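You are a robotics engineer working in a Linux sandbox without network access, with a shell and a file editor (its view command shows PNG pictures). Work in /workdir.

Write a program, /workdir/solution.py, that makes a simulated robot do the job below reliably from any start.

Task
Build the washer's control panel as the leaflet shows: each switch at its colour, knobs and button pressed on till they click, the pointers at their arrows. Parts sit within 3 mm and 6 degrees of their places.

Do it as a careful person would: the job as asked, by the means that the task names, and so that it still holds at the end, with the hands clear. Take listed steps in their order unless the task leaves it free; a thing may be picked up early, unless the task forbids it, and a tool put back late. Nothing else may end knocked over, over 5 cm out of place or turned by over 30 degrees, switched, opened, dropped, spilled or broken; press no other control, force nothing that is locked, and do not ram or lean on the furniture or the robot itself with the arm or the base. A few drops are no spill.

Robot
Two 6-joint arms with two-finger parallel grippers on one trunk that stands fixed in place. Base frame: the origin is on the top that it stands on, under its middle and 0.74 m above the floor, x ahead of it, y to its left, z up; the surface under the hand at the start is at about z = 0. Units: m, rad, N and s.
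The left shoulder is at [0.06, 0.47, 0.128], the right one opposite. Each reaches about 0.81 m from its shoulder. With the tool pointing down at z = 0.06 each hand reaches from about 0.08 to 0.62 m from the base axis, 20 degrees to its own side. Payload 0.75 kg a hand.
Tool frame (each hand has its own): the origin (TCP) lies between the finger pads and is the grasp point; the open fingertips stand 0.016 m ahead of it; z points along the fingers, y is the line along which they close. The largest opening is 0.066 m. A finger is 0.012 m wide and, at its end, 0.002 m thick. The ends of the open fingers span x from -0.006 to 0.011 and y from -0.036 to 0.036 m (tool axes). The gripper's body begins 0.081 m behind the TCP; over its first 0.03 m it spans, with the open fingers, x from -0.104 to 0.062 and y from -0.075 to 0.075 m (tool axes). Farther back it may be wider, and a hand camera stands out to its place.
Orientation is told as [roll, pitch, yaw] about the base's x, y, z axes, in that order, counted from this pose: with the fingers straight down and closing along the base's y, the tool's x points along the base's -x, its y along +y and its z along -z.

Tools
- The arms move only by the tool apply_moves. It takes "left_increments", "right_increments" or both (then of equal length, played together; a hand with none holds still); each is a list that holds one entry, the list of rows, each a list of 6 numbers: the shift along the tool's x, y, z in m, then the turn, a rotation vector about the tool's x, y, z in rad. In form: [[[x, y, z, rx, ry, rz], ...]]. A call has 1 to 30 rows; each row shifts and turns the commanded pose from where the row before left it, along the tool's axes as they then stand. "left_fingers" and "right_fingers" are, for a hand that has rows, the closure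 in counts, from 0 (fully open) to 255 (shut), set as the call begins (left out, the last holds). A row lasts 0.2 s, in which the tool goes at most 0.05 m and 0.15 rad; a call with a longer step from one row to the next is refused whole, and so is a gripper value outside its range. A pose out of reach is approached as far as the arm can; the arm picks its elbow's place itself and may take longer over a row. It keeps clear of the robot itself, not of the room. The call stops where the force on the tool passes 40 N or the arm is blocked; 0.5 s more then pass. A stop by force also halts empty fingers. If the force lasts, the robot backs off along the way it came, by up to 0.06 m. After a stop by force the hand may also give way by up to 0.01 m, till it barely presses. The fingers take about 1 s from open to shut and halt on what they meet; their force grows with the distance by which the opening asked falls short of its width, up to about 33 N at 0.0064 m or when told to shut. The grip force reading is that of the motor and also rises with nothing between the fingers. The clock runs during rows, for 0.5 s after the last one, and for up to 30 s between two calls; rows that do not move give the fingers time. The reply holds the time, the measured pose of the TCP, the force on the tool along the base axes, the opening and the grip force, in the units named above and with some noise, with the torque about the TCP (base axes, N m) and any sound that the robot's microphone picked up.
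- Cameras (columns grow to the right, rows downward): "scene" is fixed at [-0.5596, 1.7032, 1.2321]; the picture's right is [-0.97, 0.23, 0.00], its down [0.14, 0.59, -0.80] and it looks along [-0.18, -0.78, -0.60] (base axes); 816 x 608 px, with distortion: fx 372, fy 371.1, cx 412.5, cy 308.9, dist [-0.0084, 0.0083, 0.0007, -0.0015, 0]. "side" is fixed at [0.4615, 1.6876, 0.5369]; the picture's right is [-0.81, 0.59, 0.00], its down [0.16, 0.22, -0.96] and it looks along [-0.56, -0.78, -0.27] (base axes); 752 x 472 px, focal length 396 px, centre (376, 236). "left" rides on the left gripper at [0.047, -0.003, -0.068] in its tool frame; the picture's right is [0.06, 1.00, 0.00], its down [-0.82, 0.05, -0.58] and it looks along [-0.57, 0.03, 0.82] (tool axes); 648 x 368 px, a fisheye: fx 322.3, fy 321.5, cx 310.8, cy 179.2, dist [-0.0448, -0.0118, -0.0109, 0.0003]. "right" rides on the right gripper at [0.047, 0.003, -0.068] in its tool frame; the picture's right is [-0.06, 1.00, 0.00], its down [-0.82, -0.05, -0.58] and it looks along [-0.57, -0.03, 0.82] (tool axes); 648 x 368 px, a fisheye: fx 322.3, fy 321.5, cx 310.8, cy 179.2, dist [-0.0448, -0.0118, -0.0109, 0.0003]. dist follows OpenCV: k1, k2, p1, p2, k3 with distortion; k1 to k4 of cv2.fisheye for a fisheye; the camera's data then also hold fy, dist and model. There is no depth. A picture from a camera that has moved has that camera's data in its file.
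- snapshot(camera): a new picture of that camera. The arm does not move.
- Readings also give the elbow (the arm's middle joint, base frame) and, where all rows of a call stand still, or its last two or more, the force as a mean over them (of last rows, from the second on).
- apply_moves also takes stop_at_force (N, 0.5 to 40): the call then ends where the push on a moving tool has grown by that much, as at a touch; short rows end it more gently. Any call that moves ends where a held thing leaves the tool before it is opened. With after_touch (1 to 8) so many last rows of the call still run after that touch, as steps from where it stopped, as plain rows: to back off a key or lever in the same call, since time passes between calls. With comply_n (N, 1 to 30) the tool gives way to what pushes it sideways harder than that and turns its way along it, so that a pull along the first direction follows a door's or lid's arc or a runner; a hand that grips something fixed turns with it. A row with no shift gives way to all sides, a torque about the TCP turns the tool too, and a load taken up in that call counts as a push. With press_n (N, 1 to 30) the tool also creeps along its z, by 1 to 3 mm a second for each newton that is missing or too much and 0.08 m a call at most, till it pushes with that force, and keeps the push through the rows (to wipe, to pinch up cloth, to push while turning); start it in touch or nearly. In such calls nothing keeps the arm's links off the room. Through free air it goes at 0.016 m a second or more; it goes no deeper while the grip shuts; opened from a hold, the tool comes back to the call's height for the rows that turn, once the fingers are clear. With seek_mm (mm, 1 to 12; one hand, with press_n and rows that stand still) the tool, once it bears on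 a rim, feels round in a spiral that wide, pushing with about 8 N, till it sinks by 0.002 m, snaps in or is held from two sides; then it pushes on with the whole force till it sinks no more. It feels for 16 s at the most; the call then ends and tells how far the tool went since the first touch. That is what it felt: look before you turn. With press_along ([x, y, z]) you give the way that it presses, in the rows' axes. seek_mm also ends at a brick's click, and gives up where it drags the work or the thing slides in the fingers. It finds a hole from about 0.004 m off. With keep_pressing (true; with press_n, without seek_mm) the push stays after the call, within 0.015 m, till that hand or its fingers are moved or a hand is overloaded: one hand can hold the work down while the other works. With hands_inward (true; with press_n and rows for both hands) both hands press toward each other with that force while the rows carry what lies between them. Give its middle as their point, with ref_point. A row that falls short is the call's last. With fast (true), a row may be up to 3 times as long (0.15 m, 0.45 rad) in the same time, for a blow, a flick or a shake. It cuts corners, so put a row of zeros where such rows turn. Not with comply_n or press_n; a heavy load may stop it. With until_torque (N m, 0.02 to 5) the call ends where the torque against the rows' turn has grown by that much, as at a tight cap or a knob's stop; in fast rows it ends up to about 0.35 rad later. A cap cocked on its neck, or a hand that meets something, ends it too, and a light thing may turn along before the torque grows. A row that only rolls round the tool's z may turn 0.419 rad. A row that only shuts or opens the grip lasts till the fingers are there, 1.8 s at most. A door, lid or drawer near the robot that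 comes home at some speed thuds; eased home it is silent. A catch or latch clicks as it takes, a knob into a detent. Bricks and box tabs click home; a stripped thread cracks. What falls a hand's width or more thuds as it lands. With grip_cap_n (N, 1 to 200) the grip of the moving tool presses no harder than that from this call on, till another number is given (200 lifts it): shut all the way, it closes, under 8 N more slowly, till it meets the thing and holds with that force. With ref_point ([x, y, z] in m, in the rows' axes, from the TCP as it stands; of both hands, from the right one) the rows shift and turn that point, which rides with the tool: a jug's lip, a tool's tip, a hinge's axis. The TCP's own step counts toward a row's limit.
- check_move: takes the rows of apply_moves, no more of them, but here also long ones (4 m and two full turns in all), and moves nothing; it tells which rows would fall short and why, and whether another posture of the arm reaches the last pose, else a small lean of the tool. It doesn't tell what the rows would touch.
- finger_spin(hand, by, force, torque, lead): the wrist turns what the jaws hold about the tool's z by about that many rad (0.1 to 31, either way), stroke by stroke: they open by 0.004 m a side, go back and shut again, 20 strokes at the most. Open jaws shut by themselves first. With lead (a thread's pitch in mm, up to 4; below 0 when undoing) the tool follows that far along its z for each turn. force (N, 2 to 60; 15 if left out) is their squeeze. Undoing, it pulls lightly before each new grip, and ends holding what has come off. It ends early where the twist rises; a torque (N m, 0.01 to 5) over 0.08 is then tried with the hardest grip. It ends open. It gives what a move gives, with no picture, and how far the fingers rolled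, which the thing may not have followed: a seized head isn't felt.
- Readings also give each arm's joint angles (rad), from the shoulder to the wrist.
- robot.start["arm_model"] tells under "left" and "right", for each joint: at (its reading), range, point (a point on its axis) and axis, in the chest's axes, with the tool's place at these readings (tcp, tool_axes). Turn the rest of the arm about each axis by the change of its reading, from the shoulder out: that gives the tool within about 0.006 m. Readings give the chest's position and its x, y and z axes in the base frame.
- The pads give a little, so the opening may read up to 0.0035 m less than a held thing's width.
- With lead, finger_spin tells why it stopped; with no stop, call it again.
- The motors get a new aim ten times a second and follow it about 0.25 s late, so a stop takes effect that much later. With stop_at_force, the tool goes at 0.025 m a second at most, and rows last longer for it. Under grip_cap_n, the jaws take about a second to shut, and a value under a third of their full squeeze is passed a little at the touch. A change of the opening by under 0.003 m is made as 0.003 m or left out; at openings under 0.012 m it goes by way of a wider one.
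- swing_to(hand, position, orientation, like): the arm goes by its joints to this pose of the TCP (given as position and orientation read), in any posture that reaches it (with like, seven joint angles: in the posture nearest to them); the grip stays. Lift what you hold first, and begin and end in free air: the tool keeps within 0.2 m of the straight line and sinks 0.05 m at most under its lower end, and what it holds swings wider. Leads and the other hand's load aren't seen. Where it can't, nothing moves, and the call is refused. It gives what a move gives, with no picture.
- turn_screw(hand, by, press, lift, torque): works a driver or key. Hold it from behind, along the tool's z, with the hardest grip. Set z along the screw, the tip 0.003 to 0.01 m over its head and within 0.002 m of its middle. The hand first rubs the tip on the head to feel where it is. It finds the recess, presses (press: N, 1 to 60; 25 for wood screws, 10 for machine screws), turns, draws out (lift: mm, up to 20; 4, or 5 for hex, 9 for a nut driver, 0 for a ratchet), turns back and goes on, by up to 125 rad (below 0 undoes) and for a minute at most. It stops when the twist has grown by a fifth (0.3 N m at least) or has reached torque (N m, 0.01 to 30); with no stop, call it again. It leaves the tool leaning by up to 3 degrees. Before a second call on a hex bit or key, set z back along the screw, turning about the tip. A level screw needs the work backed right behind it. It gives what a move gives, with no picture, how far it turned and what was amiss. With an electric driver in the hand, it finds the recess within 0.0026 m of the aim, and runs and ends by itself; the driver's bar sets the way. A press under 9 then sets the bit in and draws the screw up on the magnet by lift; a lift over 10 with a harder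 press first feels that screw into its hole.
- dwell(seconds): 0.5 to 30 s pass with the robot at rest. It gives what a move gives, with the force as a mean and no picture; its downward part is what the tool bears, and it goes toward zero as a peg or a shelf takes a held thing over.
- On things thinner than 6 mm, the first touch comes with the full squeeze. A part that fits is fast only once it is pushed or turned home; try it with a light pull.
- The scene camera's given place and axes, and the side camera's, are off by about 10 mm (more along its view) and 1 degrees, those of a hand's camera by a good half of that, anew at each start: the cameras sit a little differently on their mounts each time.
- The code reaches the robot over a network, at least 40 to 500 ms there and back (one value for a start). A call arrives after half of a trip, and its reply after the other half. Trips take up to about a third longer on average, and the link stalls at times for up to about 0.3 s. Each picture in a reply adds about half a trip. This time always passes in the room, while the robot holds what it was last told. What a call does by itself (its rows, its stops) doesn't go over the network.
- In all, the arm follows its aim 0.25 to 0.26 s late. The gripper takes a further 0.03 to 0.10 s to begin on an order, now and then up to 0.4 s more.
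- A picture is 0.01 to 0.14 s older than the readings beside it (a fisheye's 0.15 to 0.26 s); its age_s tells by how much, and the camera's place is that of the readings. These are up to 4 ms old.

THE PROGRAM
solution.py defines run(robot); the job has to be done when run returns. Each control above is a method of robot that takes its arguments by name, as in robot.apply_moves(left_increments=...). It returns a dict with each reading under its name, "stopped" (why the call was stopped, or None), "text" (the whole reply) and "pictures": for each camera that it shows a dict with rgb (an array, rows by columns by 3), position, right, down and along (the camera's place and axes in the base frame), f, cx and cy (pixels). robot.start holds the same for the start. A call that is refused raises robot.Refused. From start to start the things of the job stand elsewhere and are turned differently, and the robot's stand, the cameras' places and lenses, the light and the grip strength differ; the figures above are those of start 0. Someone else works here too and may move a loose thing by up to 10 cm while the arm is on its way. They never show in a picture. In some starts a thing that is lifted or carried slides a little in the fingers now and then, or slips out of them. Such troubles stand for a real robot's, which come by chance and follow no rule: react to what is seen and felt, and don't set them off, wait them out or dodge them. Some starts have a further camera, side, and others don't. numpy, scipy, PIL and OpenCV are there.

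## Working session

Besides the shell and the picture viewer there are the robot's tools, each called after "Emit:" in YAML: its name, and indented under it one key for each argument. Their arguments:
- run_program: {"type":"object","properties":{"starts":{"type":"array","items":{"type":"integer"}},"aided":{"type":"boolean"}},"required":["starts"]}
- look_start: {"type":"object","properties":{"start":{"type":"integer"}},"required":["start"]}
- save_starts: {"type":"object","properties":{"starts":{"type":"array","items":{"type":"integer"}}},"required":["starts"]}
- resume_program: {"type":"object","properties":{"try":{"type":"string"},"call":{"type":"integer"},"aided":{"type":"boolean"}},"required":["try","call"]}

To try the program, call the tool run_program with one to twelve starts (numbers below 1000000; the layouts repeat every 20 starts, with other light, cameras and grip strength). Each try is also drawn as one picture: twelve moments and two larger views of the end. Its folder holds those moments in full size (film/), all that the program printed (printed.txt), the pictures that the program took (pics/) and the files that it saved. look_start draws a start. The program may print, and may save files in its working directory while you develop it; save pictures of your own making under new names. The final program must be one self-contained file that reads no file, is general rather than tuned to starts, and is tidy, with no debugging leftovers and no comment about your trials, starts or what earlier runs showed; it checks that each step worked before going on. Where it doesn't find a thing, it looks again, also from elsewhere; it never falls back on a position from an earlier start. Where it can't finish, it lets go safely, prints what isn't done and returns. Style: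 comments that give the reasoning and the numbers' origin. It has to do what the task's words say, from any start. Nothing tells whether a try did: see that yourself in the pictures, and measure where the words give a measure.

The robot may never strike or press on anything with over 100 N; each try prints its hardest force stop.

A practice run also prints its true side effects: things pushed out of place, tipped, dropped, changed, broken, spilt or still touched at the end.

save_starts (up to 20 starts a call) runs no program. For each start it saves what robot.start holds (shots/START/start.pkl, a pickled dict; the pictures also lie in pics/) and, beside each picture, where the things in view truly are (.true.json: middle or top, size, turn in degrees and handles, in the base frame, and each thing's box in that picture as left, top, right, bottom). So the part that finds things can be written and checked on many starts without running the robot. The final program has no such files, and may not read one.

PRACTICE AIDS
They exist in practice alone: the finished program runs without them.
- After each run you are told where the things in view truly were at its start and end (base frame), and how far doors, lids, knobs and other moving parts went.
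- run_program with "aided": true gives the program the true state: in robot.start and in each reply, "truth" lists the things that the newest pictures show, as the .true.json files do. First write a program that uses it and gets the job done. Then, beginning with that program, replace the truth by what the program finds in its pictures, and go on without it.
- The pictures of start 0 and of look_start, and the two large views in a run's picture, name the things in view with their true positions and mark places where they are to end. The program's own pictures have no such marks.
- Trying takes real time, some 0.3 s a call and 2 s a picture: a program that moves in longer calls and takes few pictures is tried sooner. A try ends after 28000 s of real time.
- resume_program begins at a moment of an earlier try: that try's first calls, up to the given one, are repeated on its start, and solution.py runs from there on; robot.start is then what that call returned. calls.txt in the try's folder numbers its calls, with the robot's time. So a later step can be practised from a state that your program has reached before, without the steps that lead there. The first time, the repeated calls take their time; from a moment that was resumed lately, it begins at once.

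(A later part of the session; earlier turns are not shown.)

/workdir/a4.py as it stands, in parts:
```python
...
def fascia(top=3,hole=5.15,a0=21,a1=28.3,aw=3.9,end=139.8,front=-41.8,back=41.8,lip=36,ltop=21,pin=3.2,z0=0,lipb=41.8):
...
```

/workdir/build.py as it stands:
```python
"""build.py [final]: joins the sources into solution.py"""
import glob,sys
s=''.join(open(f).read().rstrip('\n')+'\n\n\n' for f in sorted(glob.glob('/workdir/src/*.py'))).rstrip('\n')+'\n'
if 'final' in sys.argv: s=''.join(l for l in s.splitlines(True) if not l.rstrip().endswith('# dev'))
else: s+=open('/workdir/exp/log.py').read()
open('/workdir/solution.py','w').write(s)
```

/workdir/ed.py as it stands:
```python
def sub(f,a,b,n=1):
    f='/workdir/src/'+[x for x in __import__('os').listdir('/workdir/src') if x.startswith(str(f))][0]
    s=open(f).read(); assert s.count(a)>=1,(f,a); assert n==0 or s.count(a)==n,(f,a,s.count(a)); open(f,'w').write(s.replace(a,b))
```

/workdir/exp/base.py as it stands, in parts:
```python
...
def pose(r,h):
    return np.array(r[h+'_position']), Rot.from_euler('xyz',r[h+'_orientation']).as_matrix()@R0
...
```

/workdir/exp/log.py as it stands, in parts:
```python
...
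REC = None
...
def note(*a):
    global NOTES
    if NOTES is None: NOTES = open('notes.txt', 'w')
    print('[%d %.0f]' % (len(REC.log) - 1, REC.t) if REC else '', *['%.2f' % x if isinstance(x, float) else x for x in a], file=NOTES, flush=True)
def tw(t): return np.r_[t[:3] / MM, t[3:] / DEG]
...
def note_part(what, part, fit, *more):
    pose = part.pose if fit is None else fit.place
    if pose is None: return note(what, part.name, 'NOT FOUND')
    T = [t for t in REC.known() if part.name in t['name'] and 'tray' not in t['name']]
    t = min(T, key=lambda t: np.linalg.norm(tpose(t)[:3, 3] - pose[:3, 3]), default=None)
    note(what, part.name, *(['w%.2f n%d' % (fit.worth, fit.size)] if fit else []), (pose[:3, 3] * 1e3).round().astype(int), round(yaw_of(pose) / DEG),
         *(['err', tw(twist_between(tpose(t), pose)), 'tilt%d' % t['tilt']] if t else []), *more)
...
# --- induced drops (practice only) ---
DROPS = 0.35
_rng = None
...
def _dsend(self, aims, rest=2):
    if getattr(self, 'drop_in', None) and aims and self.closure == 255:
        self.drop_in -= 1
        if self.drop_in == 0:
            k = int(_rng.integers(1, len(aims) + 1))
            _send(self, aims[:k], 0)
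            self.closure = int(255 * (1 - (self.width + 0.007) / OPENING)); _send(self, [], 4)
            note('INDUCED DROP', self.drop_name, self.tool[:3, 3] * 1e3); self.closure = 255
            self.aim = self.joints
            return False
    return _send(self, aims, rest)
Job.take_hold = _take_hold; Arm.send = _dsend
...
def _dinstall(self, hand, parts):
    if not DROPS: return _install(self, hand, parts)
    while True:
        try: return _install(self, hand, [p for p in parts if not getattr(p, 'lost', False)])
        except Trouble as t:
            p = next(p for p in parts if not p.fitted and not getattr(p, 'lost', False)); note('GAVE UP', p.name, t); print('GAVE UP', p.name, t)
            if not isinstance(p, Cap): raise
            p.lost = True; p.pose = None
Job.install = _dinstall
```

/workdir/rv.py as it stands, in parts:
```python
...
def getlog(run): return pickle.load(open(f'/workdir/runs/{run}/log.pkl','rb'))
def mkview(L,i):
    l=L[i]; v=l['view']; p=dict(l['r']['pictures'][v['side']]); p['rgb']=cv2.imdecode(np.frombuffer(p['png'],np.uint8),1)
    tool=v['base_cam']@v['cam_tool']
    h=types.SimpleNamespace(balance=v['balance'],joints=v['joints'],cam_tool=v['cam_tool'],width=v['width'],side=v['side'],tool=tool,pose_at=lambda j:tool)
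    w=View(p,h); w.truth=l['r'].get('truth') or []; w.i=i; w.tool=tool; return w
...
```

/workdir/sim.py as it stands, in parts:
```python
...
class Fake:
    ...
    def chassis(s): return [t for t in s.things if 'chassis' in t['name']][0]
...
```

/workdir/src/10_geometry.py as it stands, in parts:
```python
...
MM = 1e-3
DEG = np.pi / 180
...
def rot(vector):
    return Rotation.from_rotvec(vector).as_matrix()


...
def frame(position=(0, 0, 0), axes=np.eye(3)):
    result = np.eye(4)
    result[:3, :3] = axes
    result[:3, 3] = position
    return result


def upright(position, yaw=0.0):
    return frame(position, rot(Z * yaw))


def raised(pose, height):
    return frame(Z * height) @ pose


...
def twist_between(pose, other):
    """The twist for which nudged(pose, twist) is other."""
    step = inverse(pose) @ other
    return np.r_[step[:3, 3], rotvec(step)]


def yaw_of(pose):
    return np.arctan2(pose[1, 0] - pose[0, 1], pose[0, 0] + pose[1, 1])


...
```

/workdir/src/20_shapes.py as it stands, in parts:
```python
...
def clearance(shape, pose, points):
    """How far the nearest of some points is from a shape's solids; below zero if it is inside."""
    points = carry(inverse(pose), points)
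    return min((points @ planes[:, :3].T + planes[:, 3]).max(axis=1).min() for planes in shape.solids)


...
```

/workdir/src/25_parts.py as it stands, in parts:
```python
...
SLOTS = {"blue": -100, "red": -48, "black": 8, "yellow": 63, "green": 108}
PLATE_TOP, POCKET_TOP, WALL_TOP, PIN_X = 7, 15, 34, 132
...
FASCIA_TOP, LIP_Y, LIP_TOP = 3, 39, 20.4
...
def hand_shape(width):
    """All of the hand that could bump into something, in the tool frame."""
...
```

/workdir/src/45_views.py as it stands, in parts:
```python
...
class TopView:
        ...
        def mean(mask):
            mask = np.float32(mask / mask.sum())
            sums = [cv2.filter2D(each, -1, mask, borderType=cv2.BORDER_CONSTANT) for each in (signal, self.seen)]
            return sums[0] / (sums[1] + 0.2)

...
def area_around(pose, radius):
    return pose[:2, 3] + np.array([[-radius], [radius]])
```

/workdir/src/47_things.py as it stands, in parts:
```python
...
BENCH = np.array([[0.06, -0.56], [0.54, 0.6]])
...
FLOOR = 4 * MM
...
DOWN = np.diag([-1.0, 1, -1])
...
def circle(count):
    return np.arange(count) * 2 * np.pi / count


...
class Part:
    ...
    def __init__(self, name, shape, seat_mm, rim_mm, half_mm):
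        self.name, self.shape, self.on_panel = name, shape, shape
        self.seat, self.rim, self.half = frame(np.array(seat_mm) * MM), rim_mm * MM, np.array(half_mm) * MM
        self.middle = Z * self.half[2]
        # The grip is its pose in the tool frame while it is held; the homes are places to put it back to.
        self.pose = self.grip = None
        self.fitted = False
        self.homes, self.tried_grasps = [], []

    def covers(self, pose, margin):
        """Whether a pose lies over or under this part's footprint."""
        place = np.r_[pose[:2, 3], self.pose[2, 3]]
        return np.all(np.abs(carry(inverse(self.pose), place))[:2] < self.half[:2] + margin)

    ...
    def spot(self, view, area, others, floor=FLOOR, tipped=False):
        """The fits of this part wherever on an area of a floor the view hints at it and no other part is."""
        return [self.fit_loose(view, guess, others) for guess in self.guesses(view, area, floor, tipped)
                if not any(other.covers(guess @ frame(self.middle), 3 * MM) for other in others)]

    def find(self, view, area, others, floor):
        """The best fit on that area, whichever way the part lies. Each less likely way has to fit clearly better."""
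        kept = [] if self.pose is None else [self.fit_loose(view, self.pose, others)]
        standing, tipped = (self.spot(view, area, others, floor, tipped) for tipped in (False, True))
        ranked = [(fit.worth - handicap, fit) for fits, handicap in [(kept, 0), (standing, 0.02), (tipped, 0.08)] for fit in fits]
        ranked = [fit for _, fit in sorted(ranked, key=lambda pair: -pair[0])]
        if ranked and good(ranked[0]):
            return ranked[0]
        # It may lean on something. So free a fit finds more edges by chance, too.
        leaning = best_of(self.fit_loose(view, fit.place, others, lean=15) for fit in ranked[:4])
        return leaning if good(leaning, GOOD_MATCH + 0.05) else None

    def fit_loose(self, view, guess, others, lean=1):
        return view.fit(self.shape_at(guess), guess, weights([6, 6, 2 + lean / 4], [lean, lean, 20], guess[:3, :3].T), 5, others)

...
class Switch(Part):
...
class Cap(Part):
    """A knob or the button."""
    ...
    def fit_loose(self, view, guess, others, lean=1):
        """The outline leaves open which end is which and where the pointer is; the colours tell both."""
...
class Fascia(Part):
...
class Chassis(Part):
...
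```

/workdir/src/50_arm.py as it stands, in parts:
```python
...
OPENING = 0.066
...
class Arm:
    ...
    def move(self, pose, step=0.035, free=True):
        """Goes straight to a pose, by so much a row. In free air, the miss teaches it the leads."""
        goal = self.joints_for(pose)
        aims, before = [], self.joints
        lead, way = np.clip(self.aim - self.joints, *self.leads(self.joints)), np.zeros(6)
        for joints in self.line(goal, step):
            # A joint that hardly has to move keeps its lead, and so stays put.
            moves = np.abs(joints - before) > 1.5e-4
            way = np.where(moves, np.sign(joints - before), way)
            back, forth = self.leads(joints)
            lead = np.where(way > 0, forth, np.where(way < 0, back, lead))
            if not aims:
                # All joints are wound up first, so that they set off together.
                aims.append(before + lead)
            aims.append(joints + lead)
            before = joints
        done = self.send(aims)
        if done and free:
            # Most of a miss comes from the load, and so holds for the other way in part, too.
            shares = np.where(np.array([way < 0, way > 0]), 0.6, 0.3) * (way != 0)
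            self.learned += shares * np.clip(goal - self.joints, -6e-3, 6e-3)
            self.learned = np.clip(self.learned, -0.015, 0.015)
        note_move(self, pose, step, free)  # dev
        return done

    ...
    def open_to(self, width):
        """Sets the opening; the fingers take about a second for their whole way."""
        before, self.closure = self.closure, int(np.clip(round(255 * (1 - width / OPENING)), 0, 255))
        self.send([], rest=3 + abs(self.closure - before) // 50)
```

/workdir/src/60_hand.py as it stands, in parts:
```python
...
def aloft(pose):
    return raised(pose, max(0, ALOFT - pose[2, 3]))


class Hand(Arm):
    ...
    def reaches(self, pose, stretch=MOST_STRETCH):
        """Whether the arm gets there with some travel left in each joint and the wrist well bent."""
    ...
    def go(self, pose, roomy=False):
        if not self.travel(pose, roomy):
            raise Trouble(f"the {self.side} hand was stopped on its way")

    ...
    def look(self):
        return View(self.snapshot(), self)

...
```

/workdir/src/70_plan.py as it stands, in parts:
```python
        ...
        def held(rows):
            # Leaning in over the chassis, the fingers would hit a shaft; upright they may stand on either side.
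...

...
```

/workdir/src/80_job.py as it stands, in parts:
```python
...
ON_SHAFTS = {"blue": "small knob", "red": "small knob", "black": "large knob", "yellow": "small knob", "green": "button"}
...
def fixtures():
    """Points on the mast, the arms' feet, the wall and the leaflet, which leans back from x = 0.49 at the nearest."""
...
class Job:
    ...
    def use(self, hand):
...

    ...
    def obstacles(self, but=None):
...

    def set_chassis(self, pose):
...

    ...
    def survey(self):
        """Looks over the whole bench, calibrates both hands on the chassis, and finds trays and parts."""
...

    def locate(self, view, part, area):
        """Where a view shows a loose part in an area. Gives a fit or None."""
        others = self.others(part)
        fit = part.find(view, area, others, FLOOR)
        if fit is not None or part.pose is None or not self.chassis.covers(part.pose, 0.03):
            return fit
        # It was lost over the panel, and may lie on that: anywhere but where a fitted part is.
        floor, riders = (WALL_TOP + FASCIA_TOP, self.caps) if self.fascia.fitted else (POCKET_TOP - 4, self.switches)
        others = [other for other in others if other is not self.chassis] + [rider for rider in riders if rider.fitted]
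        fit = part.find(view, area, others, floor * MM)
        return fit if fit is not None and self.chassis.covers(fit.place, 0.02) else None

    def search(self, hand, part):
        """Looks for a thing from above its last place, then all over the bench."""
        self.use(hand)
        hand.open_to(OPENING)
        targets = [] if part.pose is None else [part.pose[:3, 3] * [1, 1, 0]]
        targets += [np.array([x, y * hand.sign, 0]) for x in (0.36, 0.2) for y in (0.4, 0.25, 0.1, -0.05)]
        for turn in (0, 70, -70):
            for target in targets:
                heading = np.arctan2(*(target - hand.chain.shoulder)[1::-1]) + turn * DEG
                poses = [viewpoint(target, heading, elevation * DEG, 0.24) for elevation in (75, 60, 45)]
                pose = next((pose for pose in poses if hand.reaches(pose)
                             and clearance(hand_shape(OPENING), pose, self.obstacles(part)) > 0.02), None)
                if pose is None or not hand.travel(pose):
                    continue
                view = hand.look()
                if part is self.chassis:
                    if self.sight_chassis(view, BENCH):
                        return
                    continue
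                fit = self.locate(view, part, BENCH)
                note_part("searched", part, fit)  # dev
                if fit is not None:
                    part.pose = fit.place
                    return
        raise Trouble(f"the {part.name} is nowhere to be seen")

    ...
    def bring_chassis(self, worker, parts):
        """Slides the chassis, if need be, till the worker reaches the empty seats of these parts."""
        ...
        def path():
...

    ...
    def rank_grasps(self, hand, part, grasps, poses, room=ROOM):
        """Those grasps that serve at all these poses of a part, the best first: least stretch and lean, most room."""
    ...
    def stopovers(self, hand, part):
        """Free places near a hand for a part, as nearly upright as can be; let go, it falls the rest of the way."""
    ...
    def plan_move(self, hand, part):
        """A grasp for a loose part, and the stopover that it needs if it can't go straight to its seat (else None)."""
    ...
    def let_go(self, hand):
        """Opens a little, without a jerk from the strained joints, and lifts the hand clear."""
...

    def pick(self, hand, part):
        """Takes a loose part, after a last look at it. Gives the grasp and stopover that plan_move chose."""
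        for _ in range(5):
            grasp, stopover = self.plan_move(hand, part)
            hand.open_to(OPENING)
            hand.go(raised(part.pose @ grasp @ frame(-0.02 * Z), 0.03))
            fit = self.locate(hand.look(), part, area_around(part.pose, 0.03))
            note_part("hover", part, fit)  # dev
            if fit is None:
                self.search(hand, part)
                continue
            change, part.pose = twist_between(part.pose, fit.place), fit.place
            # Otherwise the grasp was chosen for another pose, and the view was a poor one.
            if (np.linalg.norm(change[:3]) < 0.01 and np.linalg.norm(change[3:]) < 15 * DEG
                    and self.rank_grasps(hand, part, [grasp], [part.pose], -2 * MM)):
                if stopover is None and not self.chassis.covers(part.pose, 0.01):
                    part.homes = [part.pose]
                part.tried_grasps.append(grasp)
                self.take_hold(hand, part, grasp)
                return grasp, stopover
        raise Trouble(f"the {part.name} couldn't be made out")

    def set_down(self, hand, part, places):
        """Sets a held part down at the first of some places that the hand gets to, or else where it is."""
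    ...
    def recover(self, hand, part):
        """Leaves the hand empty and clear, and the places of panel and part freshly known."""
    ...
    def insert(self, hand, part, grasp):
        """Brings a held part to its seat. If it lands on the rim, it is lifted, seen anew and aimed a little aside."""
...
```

```bash
cd /workdir && cat > /tmp/edit7.py <<'E'
import sys; sys.path.insert(0,'/workdir')
from ed import sub
s=open('/workdir/src/47_things.py').read()
a=s.index('    def find('); b=s.index('    def fit_loose(')
s=s[:a]+s[b:]
open('/workdir/src/47_things.py','w').write(s)
sub(47,'''        # The grip is its pose in the tool frame while it is held; the homes are places to put it back to.
        self.pose = self.grip = None
        self.fitted = False
        self.homes, self.tried_grasps = [], []''','''        # The grip is its pose in the tool frame while it is held.
        self.pose = self.grip = None
        self.fitted = False
        # Where it can be put back, where a closer look didn't show it, and how the hand has gone for it.
        self.homes, self.ghosts, self.tried_grasps = [], [], []''')
s=open('/workdir/src/80_job.py').read()
a=s.index('    def locate('); b=s.index('    def search(')
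s=s[:a]+'''    def locate(self, view, part, area, least):
        """The fit of a loose part, whichever way it lies in an area, if a view shows it at least so well; or None.

        Among many guesses some fit by chance, so the less likely ones have to fit better.
        """
        others = self.others(part)
        known = [] if part.pose is None else [part.pose]
        floors = [(FLOOR, others, 0)]
        if known and self.chassis.covers(part.pose, 0.03):
            # Lost over the panel, it may have dropped into its seat, or lie anywhere but on a fitted part.
            known.append(self.chassis.pose @ part.seat)
            top, riders = (WALL_TOP + FASCIA_TOP, self.caps) if self.fascia.fitted else (POCKET_TOP - 4, self.switches)
            beside = [other for other in others if other is not self.chassis] + [rider for rider in riders if rider.fitted]
            floors.append((top * MM, beside, 0.05))
        fits = [(part.fit_loose(view, pose, others), 0) for pose in known]
        for (floor, beside, doubt), tipped in product(floors, (False, True)):
            fits += [(fit, doubt + (0.08 if tipped else 0.02)) for fit in part.spot(view, area, beside, floor, tipped)
                     if floor == FLOOR or self.chassis.covers(fit.place, 0.02)]

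        def merit(entry):
            fit, doubt = entry
            return fit.worth - doubt - 0.08 * sum(alike(fit.place, ghost) for ghost in part.ghosts)

        # It may also lean on something.
        fits += [(part.fit_loose(view, fit.place, others, lean=15), 0.12) for fit, _ in sorted(fits, key=merit)[-4:]]
        best = max(fits, key=merit, default=None)
        return best[0] if best and merit(best) > least else None

'''+s[b:]
open('/workdir/src/80_job.py','w').write(s)
sub(80,'fit = self.locate(view, part, BENCH)','fit = self.locate(view, part, BENCH, 0.43)')
sub(80,'''            fit = self.locate(hand.look(), part, area_around(part.pose, 0.03))
            note_part("hover", part, fit)  # dev
            if fit is None:
                self.search(hand, part)
                continue
            change, part.pose = twist_between(part.pose, fit.place), fit.place
            # Otherwise the grasp was chosen for another pose, and the view was a poor one.
            if (np.linalg.norm(change[:3]) < 0.01 and np.linalg.norm(change[3:]) < 15 * DEG
                    and self.rank_grasps(hand, part, [grasp], [part.pose], -2 * MM)):
''','''            ghosts, part.ghosts = part.ghosts, []
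            fit = self.locate(hand.look(), part, area_around(part.pose, 0.03), 0.46)
            note_part("hover", part, fit)  # dev
            if fit is None:
                part.ghosts = ghosts + [part.pose]
                part.tried_grasps.append(grasp)
                self.search(hand, part)
                continue
            before, part.pose = part.pose, fit.place
            # Otherwise the grasp was chosen for another pose, and the view was a poor one.
            if alike(before, part.pose) and self.rank_grasps(hand, part, [grasp], [part.pose], -2 * MM):
''')
sub(10,'''def yaw_of(''','''def alike(pose, other):
    """Whether two poses are within 10 mm and 15 degrees of each other."""
    twist = twist_between(pose, other)
    return np.linalg.norm(twist[:3]) < 10 * MM and np.linalg.norm(twist[3:]) < 15 * DEG


def yaw_of(''')
sub(50,'''            self.learned += shares * np.clip(goal - self.joints, -6e-3, 6e-3)
            self.learned = np.clip(self.learned, -0.015, 0.015)
''','''            miss = goal - self.joints
            learned = self.learned + shares * np.clip(miss, -6e-3, 6e-3)
            self.learned = np.clip(learned, -0.015, 0.015)
            # What friction and load can't account for means that the command isn't where it was thought to be.
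            self.aim = self.aim - (learned - self.learned).mean(axis=0) - (miss - np.clip(miss, -0.012, 0.012))
''')
E
python3 /tmp/edit7.py; python3 build.py; cat > b9.py <<'E'
"""re-runs locate() on given views: run call part-name [pose from truth]"""
from rv import *
def job_for(v,L,i,name):
    """a Job with everything where the truth (shifted into the view's own frame by the chassis) has it"""
    J=Job.__new__(Job); J.chassis,J.fascia=Chassis(),Fascia(); J.switches=[Switch(c) for c in SLOTS]; J.caps=[Cap(k,c) for c,k in ON_SHAFTS.items()]
    J.parts=[J.chassis,*J.switches,J.fascia,*J.caps]; J.fixtures,J.rims=fixtures(),np.zeros((0,3)); return J
def chassis_at(run,i):
    last=None
    for ln in open(f'/workdir/runs/{run}/notes.txt'):
        m=re.match(r'\[(\d+) \d+\] (panel|sighted) (\w+) .*?\[(.*?)\] (-?\d+)',ln)
        if m and int(m[1])<=i: p=np.array(m[4].split(),float)*MM; last=upright([p[0],p[1],0],int(m[5])*DEG)
    return last
if __name__=='__main__':
  for run,views,idx,fit_upto in [('009_start140',(206,213,217),2+1,3),('009_start140',(626,628,644),9,9),('009_start142',(208,210,224),3,3),('009_start146',(534,536,542,548),8,8),('009_start154',(504,506,508),9,9)]:
    L=getlog(run)
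    for i in views:
        v=mkview(L,i); J=job_for(v,L,i,0)
        for p in J.parts[:fit_upto]: p.fitted=True
        J.set_chassis(chassis_at(run,i)); p=J.parts[idx]; p.pose=raised(J.chassis.pose@p.seat,0.02)
        t0=time.time(); f=J.locate(v,p,BENCH,0.2)
        print(run,i,p.name,f and 'w%.2f'%f.worth,f and tw(twist_between(J.chassis.pose@p.seat,f.place)),'%.0fs'%(time.time()-t0))
E
python3 b9.py
```

```text
009_start140 206 black switch w0.65 [-0.76  0.26  0.58 -0.24 -0.16 -0.76] 2s
009_start140 213 black switch w0.64 [0.29 0.09 0.47 0.13 0.46 0.7 ] 5s
009_start140 217 black switch w0.66 [-0.56  0.48  0.45 -0.23 -0.21  0.73] 2s
009_start140 626 large knob w0.69 [-1.68 -0.53  1.83  0.51 -0.1   1.94] 4s
009_start140 628 large knob w0.34 [  44.92 -314.46  -16.78   70.56   80.25   66.55] 3s
009_start140 644 large knob w0.82 [-1.3  -0.55  1.19  0.39  0.01  1.48] 4s
009_start142 208 black switch w0.67 [ 0.88  0.24 -1.15 -0.15  0.05 -0.  ] 5s
009_start142 210 black switch w0.35 [189.97 214.01  -2.77  -0.2    0.26 141.76] 6s
009_start142 224 black switch w0.61 [ 0.1   0.01 -0.   -0.19 -0.08 -0.73] 4s
009_start146 534 small knob w0.66 [-0.28  1.3   0.91 -0.22 -0.28  1.78] 6s
009_start146 536 small knob w0.54 [157.16 298.4  -34.42  -0.06   0.39  71.59] 7s
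009_start146 542 small knob w0.69 [ 0.34  1.33  0.8  -0.71 -0.17  0.46] 5s
009_start146 548 small knob w0.75 [-0.13  0.67  1.5   0.05  0.11  0.8 ] 6s
009_start154 504 large knob w0.69 [ 0.06 -0.43  0.15 -0.28  0.21 -5.04] 6s
009_start154 506 large knob None None 5s
009_start154 508 large knob w0.31 [-284.44   58.8   -14.62   89.1    14.73   14.54] 4s
```

```bash
cd /workdir && python3 - <<'E'
s=open('exp/log.py').read()
s=s.replace('DROPS = 0.35','DROPS = 0.0').replace("""            self.aim = self.joints
            return False
""","""            return False
""")
s=s.replace("p.lost = True; p.pose = None","p.lost = True")
s+='''

TIP = True
def _tip_test(self):
    rng = np.random.default_rng(int(abs(REC.start['left_position'][0]) * 1e6))
    self.survey()
    for hand, parts in ((self.left, self.switches), (self.right, self.caps)):
        self.bring_chassis(hand, parts); self.use(hand)
        for k in rng.permutation(5)[:3]:
            part = parts[k]
            try:
                if part.pose is None: self.search(hand, part)
                grasp, _ = self.pick(hand, part)
                spot = part.pose[:3, 3] * [1, 1, 0]
                lean = rng.uniform(58, 75) * DEG
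                heading = np.arctan2(*(spot - hand.chain.shoulder)[1::-1])
                poses = [frame(spot + Z * rng.uniform(0.07, 0.09), rot(Z * (heading + t * DEG)) @ rot(-Y * s * lean) @ rot(Z * (s < 0) * np.pi) @ DOWN) for s in (1,) for t in rng.permutation([0, 20, -20, 40, -40])]
                poses += [frame([0.38, 0.3 * hand.sign, 0.08], rot(Z * t * DEG * hand.sign) @ rot(-Y * lean) @ DOWN) for t in (-30, -50)]
                pose = next(p for p in poses if hand.reaches(p) and hand.reaches(aloft(p)))
                hand.go(pose); part.pose = hand.tool @ part.grip; hand.open_to(OPENING); hand.move(raised(hand.tool, 0.05))
                note('TIPPED', part.name)
                self.search(hand, part)
                for _ in range(6):
                    try:
                        if self.plan_move(hand, part)[1] is None and _: note('RIGHTED', part.name); break
                        grasp, stop = self.pick(hand, part)
                        self.set_down(hand, part, [part.pose if stop is None else stop]); self.let_go(hand); self.search(hand, part)
                    except Trouble as t:
                        note('TROUBLE', part.name, t); self.recover(hand, part)
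            except (Trouble, StopIteration) as t:
                note('GAVE UP', part.name, repr(t)); self.let_go(hand)
if TIP: Job.do = _tip_test
'''
open('exp/log.py','w').write(s)
E
python3 build.py; timeout 500 python3 sim.py 5 2>&1 | tail -5;  grep -h "TROUBLE\|CRASH\|real\|STOPOVER\|TIPPED\|RIGHTED\|GAVE\|searched" /tmp/sim5/notes.txt | cut -c1-190
```

```text
Not fitted: blue switch, red switch, black switch, yellow switch, green switch, fascia, small knob, small knob, large knob, small knob, button
5 time 518.3999999999969 pictures 37 cpu 85.65815984
[76 141] TIPPED yellow switch
[79 148] searched yellow switch [230 405  65] 124 err [ 4.8 -1.1  2.2 -0.2 59.3  0.3] tilt0
[81 150] searched yellow switch [230 405  65] 124 err [ 4.8 -1.1  2.2 -0.2 59.3  0.3] tilt0
[83 152] searched yellow switch [230 405  65] 124 err [ 4.8 -1.1  2.2 -0.2 59.3  0.3] tilt0
[85 154] searched yellow switch [230 405  65] 124 err [ 4.8 -1.1  2.2 -0.2 59.3  0.3] tilt0
[87 157] searched yellow switch [230 405  65] 124 err [ 4.8 -1.1  2.2 -0.2 59.3  0.3] tilt0
[89 161] searched yellow switch w0.74 n105 [231 401  68] 124 err [ 0.4  0.3  4.9 -0.1 58.2  0.5] tilt0
[89 161] grasp FOR STOPOVER yellow switch 2.37 [-8.2 35. ] 3.69 [-0.8 -0.3] [219.2 297.7] [241.7 417.5   7.6] 58.16 15.00
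[89 161] grasp FOR STOPOVER yellow switch 2.37 [-8.2 35. ] 3.69 [-0.8 -0.3] [219.2 297.7] [241.7 417.5   7.6] 58.16 15.00
[127 225] searched yellow switch w0.72 n66 [240 419   0] 123 err [ 0.8  0.1  5.8  0.3 15.1 -0.4] tilt0
[127 225] RIGHTED yellow switch
[144 262] TIPPED green switch
[147 269] searched green switch w0.70 n100 [224 283  57] 96 err [ 0.2 -0.5  4.   0.3 61.1  0.4] tilt0
[184 335] searched green switch w0.71 n96 [224 284  48] 96 err [ 0.4 -0.3  4.4  0.  59.8  0.2] tilt0
[184 335] RIGHTED green switch
[195 355] GAVE UP red switch StopIteration()
[240 445] GAVE UP small knob StopIteration()
[257 475] GAVE UP large knob StopIteration()
[274 505] GAVE UP small knob StopIteration()
[281 518] real 75.83 cpu 85.65
```

```bash
cd /workdir && python3 - <<'E'
s=open('exp/log.py').read()
a=s.index("                poses = [frame(spot + Z"); b=s.index("                hand.go(pose); part.pose")
s=s[:a]+'''                poses = [frame(sp * [1, 1, 0] + Z * rng.uniform(0.07, 0.09), rot(Z * t) @ rot(-Y * lean) @ DOWN) for sp in [spot] + [p[:3, 3] for p in list(self.stopovers(hand, part))[::8]] for t in rng.permutation(circle(18))]
                pose = next(p for p in poses if hand.reaches(p, 0.55) and hand.reaches(aloft(p)) and clearance(hand_shape(0.066), p, self.obstacles(part)) > 0.01)
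'''+s[b:]
s=s.replace("rng.uniform(58, 75)","rng.uniform(55, 72)")
open('exp/log.py','w').write(s)
E
python3 build.py; timeout 500 python3 sim.py 5 2>&1 | tail -5;  grep -h "TROUBLE\|CRASH\|real\|STOPOVER\|TIPPED\|RIGHTED\|GAVE" /tmp/sim5/notes.txt | cut -c1-190
```

```text
Not fitted: blue switch, red switch, black switch, yellow switch, green switch, fascia, small knob, small knob, large knob, small knob, button
5 time 819.3999999999955 pictures 45 cpu 126.429690298
[76 141] TIPPED yellow switch
[117 214] RIGHTED yellow switch
[133 246] TIPPED green switch
[174 318] RIGHTED green switch
[190 348] TIPPED red switch
[231 421] RIGHTED red switch
[274 510] TIPPED small knob
[277 516] grasp FOR STOPOVER small knob 3.16 [-34.4  40. ] 9.42 [2.  0.3] [361.3 298.9] [ 240. -420.    4.] 76.02 0.00
[277 516] grasp FOR STOPOVER small knob 3.16 [-34.4  40. ] 9.42 [2.  0.3] [361.3 298.9] [ 240. -420.    4.] 76.02 0.00
[315 584] RIGHTED small knob
[331 616] TIPPED large knob
[334 622] grasp FOR STOPOVER large knob 3.08 [ 44.6 -30. ] 19.94 [1.1 2.5] [300.4 431.3] [ 320. -220.    4.] 74.56 0.00
[334 622] grasp FOR STOPOVER large knob 3.08 [ 44.6 -30. ] 19.94 [1.1 2.5] [300.4 431.3] [ 320. -220.    4.] 74.56 0.00
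[372 693] RIGHTED large knob
[390 734] TIPPED small knob
[434 816] RIGHTED small knob
[435 819] real 115.17 cpu 126.43
```

Emit:
run_program:
  starts: [141,143,152,157]
  aided: true

```text
start 141: the program ran to its end; ended at 1350 s after 518 calls; force stops 0; side effects: none; picture: runs/010_start141/film.png
truly, at the start (base frame, m): panel chassis middle [0.349, 0.04, 0.021], turned 167.0 degrees; blue switch middle [0.427, 0.397, 0.026], turned -83.0 degrees; red switch middle [0.337, 0.374, 0.026], turned -57.0 degrees; black switch middle [0.404, 0.323, 0.026], turned -58.0 degrees; yellow switch middle [0.282, 0.369, 0.026], turned -77.0 degrees; green switch middle [0.283, 0.227, 0.026], turned 89.0 degrees; printed fascia middle [0.448, -0.365, 0.024], turned -149.0 degrees; small knob middle [0.291, -0.094, 0.01], turned 116.0 degrees; small knob middle [0.331, -0.158, 0.014], turned 85.0 degrees; large knob middle [0.376, -0.09, 0.01], turned -136.0 degrees; small knob middle [0.435, -0.176, 0.014], turned 6.0 degrees; start button middle [0.494, -0.22, 0.012], turned -90.0 degrees; beige knob tray middle [0.382, -0.265, 0.007], turned -90.0 degrees; beige switch tray middle [0.361, 0.337, 0.006], turned -91.0 degrees; panel leaflet middle [0.642, 0.04, 0.133], turned -90.0 degrees
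truly, at the end (base frame, m): panel chassis middle [0.349, 0.04, 0.021], turned 167.0 degrees; blue switch middle [0.409, 0.141, 0.022], turned -96.0 degrees; red switch middle [0.327, 0.298, 0.026], turned -123.0 degrees; black switch middle [0.404, 0.323, 0.026], turned -58.0 degrees; yellow switch middle [0.282, 0.369, 0.026], turned -77.0 degrees; green switch middle [0.295, 0.237, 0.014], turned -165.0 degrees; printed fascia middle [0.448, -0.365, 0.024], turned -149.0 degrees; small knob middle [0.291, -0.094, 0.01], turned 116.0 degrees; small knob middle [0.364, -0.214, 0.014], turned 7.0 degrees; large knob middle [0.363, -0.295, 0.014], turned 179.0 degrees; small knob middle [0.292, -0.22, 0.014], turned -178.0 degrees; start button middle [0.494, -0.22, 0.012], turned -90.0 degrees; beige switch tray middle [0.361, 0.337, 0.006], turned -91.0 degrees; beige knob tray middle [0.382, -0.265, 0.007], turned -90.0 degrees
Not fitted: blue switch, red switch, black switch, yellow switch, green switch, fascia, small knob, small knob, large knob, small knob, button

start 143: the program ran to its end; ended at 1379 s after 612 calls; force stops 0; side effects: none; picture: runs/010_start143/film.png
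truly, at the start (base frame, m): panel chassis middle [0.235, 0.12, 0.021], turned 16.0 degrees; blue switch middle [0.397, 0.456, 0.026], turned -82.0 degrees; red switch middle [0.337, 0.366, 0.026], turned 11.0 degrees; black switch middle [0.387, 0.248, 0.022], turned -37.0 degrees; yellow switch middle [0.252, 0.426, 0.026], turned -76.0 degrees; green switch middle [0.222, 0.317, 0.026], turned -172.0 degrees; printed fascia middle [0.274, -0.334, 0.024], turned -174.0 degrees; small knob middle [0.231, -0.187, 0.014], turned -122.0 degrees; small knob middle [0.255, -0.11, 0.014], turned 47.0 degrees; large knob middle [0.361, -0.233, 0.014], turned 172.0 degrees; small knob middle [0.398, -0.041, 0.01], turned -78.0 degrees; start button middle [0.444, -0.17, 0.012], turned -90.0 degrees; beige knob tray middle [0.332, -0.215, 0.007], turned -90.0 degrees; panel leaflet middle [0.592, 0.09, 0.133], turned -90.0 degrees; beige switch tray middle [0.332, 0.395, 0.006], turned -90.0 degrees
truly, at the end (base frame, m): panel chassis middle [0.222, 0.032, 0.021], turned -22.0 degrees; blue switch middle [0.397, 0.456, 0.026], turned -82.0 degrees; red switch middle [0.322, 0.372, 0.026], turned -146.0 degrees; black switch middle [0.387, 0.248, 0.022], turned -37.0 degrees; yellow switch middle [0.239, 0.422, 0.018], turned -176.0 degrees; green switch middle [0.242, 0.339, 0.026], turned -96.0 degrees; printed fascia middle [0.275, -0.334, 0.024], turned -174.0 degrees; small knob middle [0.316, -0.185, 0.014], turned 158.0 degrees; small knob middle [0.297, -0.163, 0.014], turned 111.0 degrees; large knob middle [0.361, -0.233, 0.014], turned 172.0 degrees; small knob middle [0.396, -0.421, 0.01], turned 134.0 degrees; start button middle [0.444, -0.17, 0.012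], turned -90.0 degrees; beige switch tray middle [0.332, 0.395, 0.006], turned -90.0 degrees; beige knob tray middle [0.332, -0.215, 0.007], turned -90.0 degrees; panel leaflet middle [0.592, 0.09, 0.133], turned -90.0 degrees
Not fitted: blue switch, red switch, black switch, yellow switch, green switch, fascia, small knob, small knob, large knob, small knob, button

start 152: the program ran to its end; ended at 1129 s after 443 calls; force stops 0; side effects: none; picture: runs/010_start152/film.png
truly, at the start (base frame, m): panel chassis middle [0.31, 0.048, 0.021], turned 27.0 degrees; blue switch middle [0.397, 0.456, 0.026], turned -82.0 degrees; red switch middle [0.337, 0.374, 0.026], turned 34.0 degrees; black switch middle [0.394, 0.222, 0.022], turned -71.0 degrees; yellow switch middle [0.252, 0.426, 0.026], turned -76.0 degrees; green switch middle [0.224, 0.227, 0.022], turned -19.0 degrees; printed fascia middle [0.323, -0.279, 0.025], turned -1.0 degrees; small knob middle [0.236, -0.195, 0.014], turned 61.0 degrees; small knob middle [0.268, -0.137, 0.014], turned -131.0 degrees; large knob middle [0.324, -0.168, 0.014], turned -76.0 degrees; small knob middle [0.402, -0.118, 0.014], turned 33.0 degrees; start button middle [0.436, -0.169, 0.012], turned -91.0 degrees; beige knob tray middle [0.323, -0.213, 0.007], turned -91.0 degrees; panel leaflet middle [0.592, 0.09, 0.133], turned -90.0 degrees; beige switch tray middle [0.332, 0.395, 0.006], turned -90.0 degrees
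truly, at the end (base frame, m): panel chassis middle [0.32, -0.019, 0.021], turned -2.0 degrees; blue switch middle [0.397, 0.456, 0.026], turned -82.0 degrees; red switch middle [0.275, 0.179, 0.022], turned 60.0 degrees; black switch middle [0.394, 0.222, 0.022], turned -71.0 degrees; yellow switch middle [0.226, 0.479, 0.026], turned -76.0 degrees; green switch middle [0.202, 0.259, 0.017], turned 88.0 degrees; printed fascia middle [0.322, -0.278, 0.025], turned -1.0 degrees; small knob middle [0.358, -0.427, 0.01], turned -49.0 degrees; small knob middle [0.268, -0.137, 0.014], turned -131.0 degrees; large knob middle [0.342, -0.202, 0.014], turned 76.0 degrees; small knob middle [0.236, -0.422, 0.01], turned -95.0 degrees; start button middle [0.436, -0.169, 0.012], turned -91.0 degrees; beige switch tray middle [0.332, 0.395, 0.006], turned -90.0 degrees; beige knob tray middle [0.323, -0.212, 0.007], turned -91.0 degrees; panel leaflet middle [0.592, 0.09, 0.133], turned -90.0 degrees
Not fitted: blue switch, red switch, black switch, yellow switch, green switch, fascia, small knob, small knob, large knob, small knob, button

start 157: the program ran to its end; ended at 1137 s after 469 calls; force stops 0; side effects: none; picture: runs/010_start157/film.png
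truly, at the start (base frame, m): panel chassis middle [0.231, 0.127, 0.021], turned 6.0 degrees; blue switch middle [0.389, 0.468, 0.026], turned -85.0 degrees; red switch middle [0.339, 0.411, 0.026], turned -49.0 degrees; black switch middle [0.373, 0.311, 0.026], turned 83.0 degrees; yellow switch middle [0.232, 0.431, 0.026], turned -47.0 degrees; green switch middle [0.261, 0.373, 0.026], turned 18.0 degrees; printed fascia middle [0.34, -0.32, 0.025], turned 36.0 degrees; small knob middle [0.22, -0.17, 0.014], turned -65.0 degrees; small knob middle [0.276, -0.14, 0.014], turned -130.0 degrees; large knob middle [0.33, -0.112, 0.014], turned 4.0 degrees; small knob middle [0.382, -0.114, 0.014], turned -117.0 degrees; start button middle [0.444, -0.17, 0.012], turned -90.0 degrees; beige switch tray middle [0.321, 0.411, 0.006], turned -93.0 degrees; panel leaflet middle [0.597, 0.106, 0.133], turned -91.0 degrees; beige knob tray middle [0.332, -0.215, 0.007], turned -90.0 degrees
truly, at the end (base frame, m): panel chassis middle [0.213, 0.078, 0.021], turned -17.0 degrees; blue switch middle [0.389, 0.468, 0.026], turned -85.0 degrees; red switch middle [0.322, 0.379, 0.026], turned -98.0 degrees; black switch middle [0.373, 0.311, 0.026], turned 83.0 degrees; yellow switch middle [0.217, 0.412, 0.026], turned 99.0 degrees; green switch middle [0.404, 0.097, 0.022], turned -120.0 degrees; printed fascia middle [0.34, -0.319, 0.025], turned 36.0 degrees; small knob middle [0.361, -0.176, 0.014], turned -101.0 degrees; small knob middle [0.276, -0.139, 0.014], turned -130.0 degrees; large knob middle [0.33, -0.111, 0.014], turned 4.0 degrees; small knob middle [0.414, -0.416, 0.01], turned -37.0 degrees; start button middle [0.304, -0.278, 0.012], turned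 -24.0 degrees; beige switch tray middle [0.321, 0.411, 0.006], turned -93.0 degrees; beige knob tray middle [0.332, -0.214, 0.007], turned -90.0 degrees; panel leaflet middle [0.597, 0.106, 0.133], turned -91.0 degrees
Not fitted: blue switch, red switch, black switch, yellow switch, green switch, fascia, small knob, small knob, large knob, small knob, button
```

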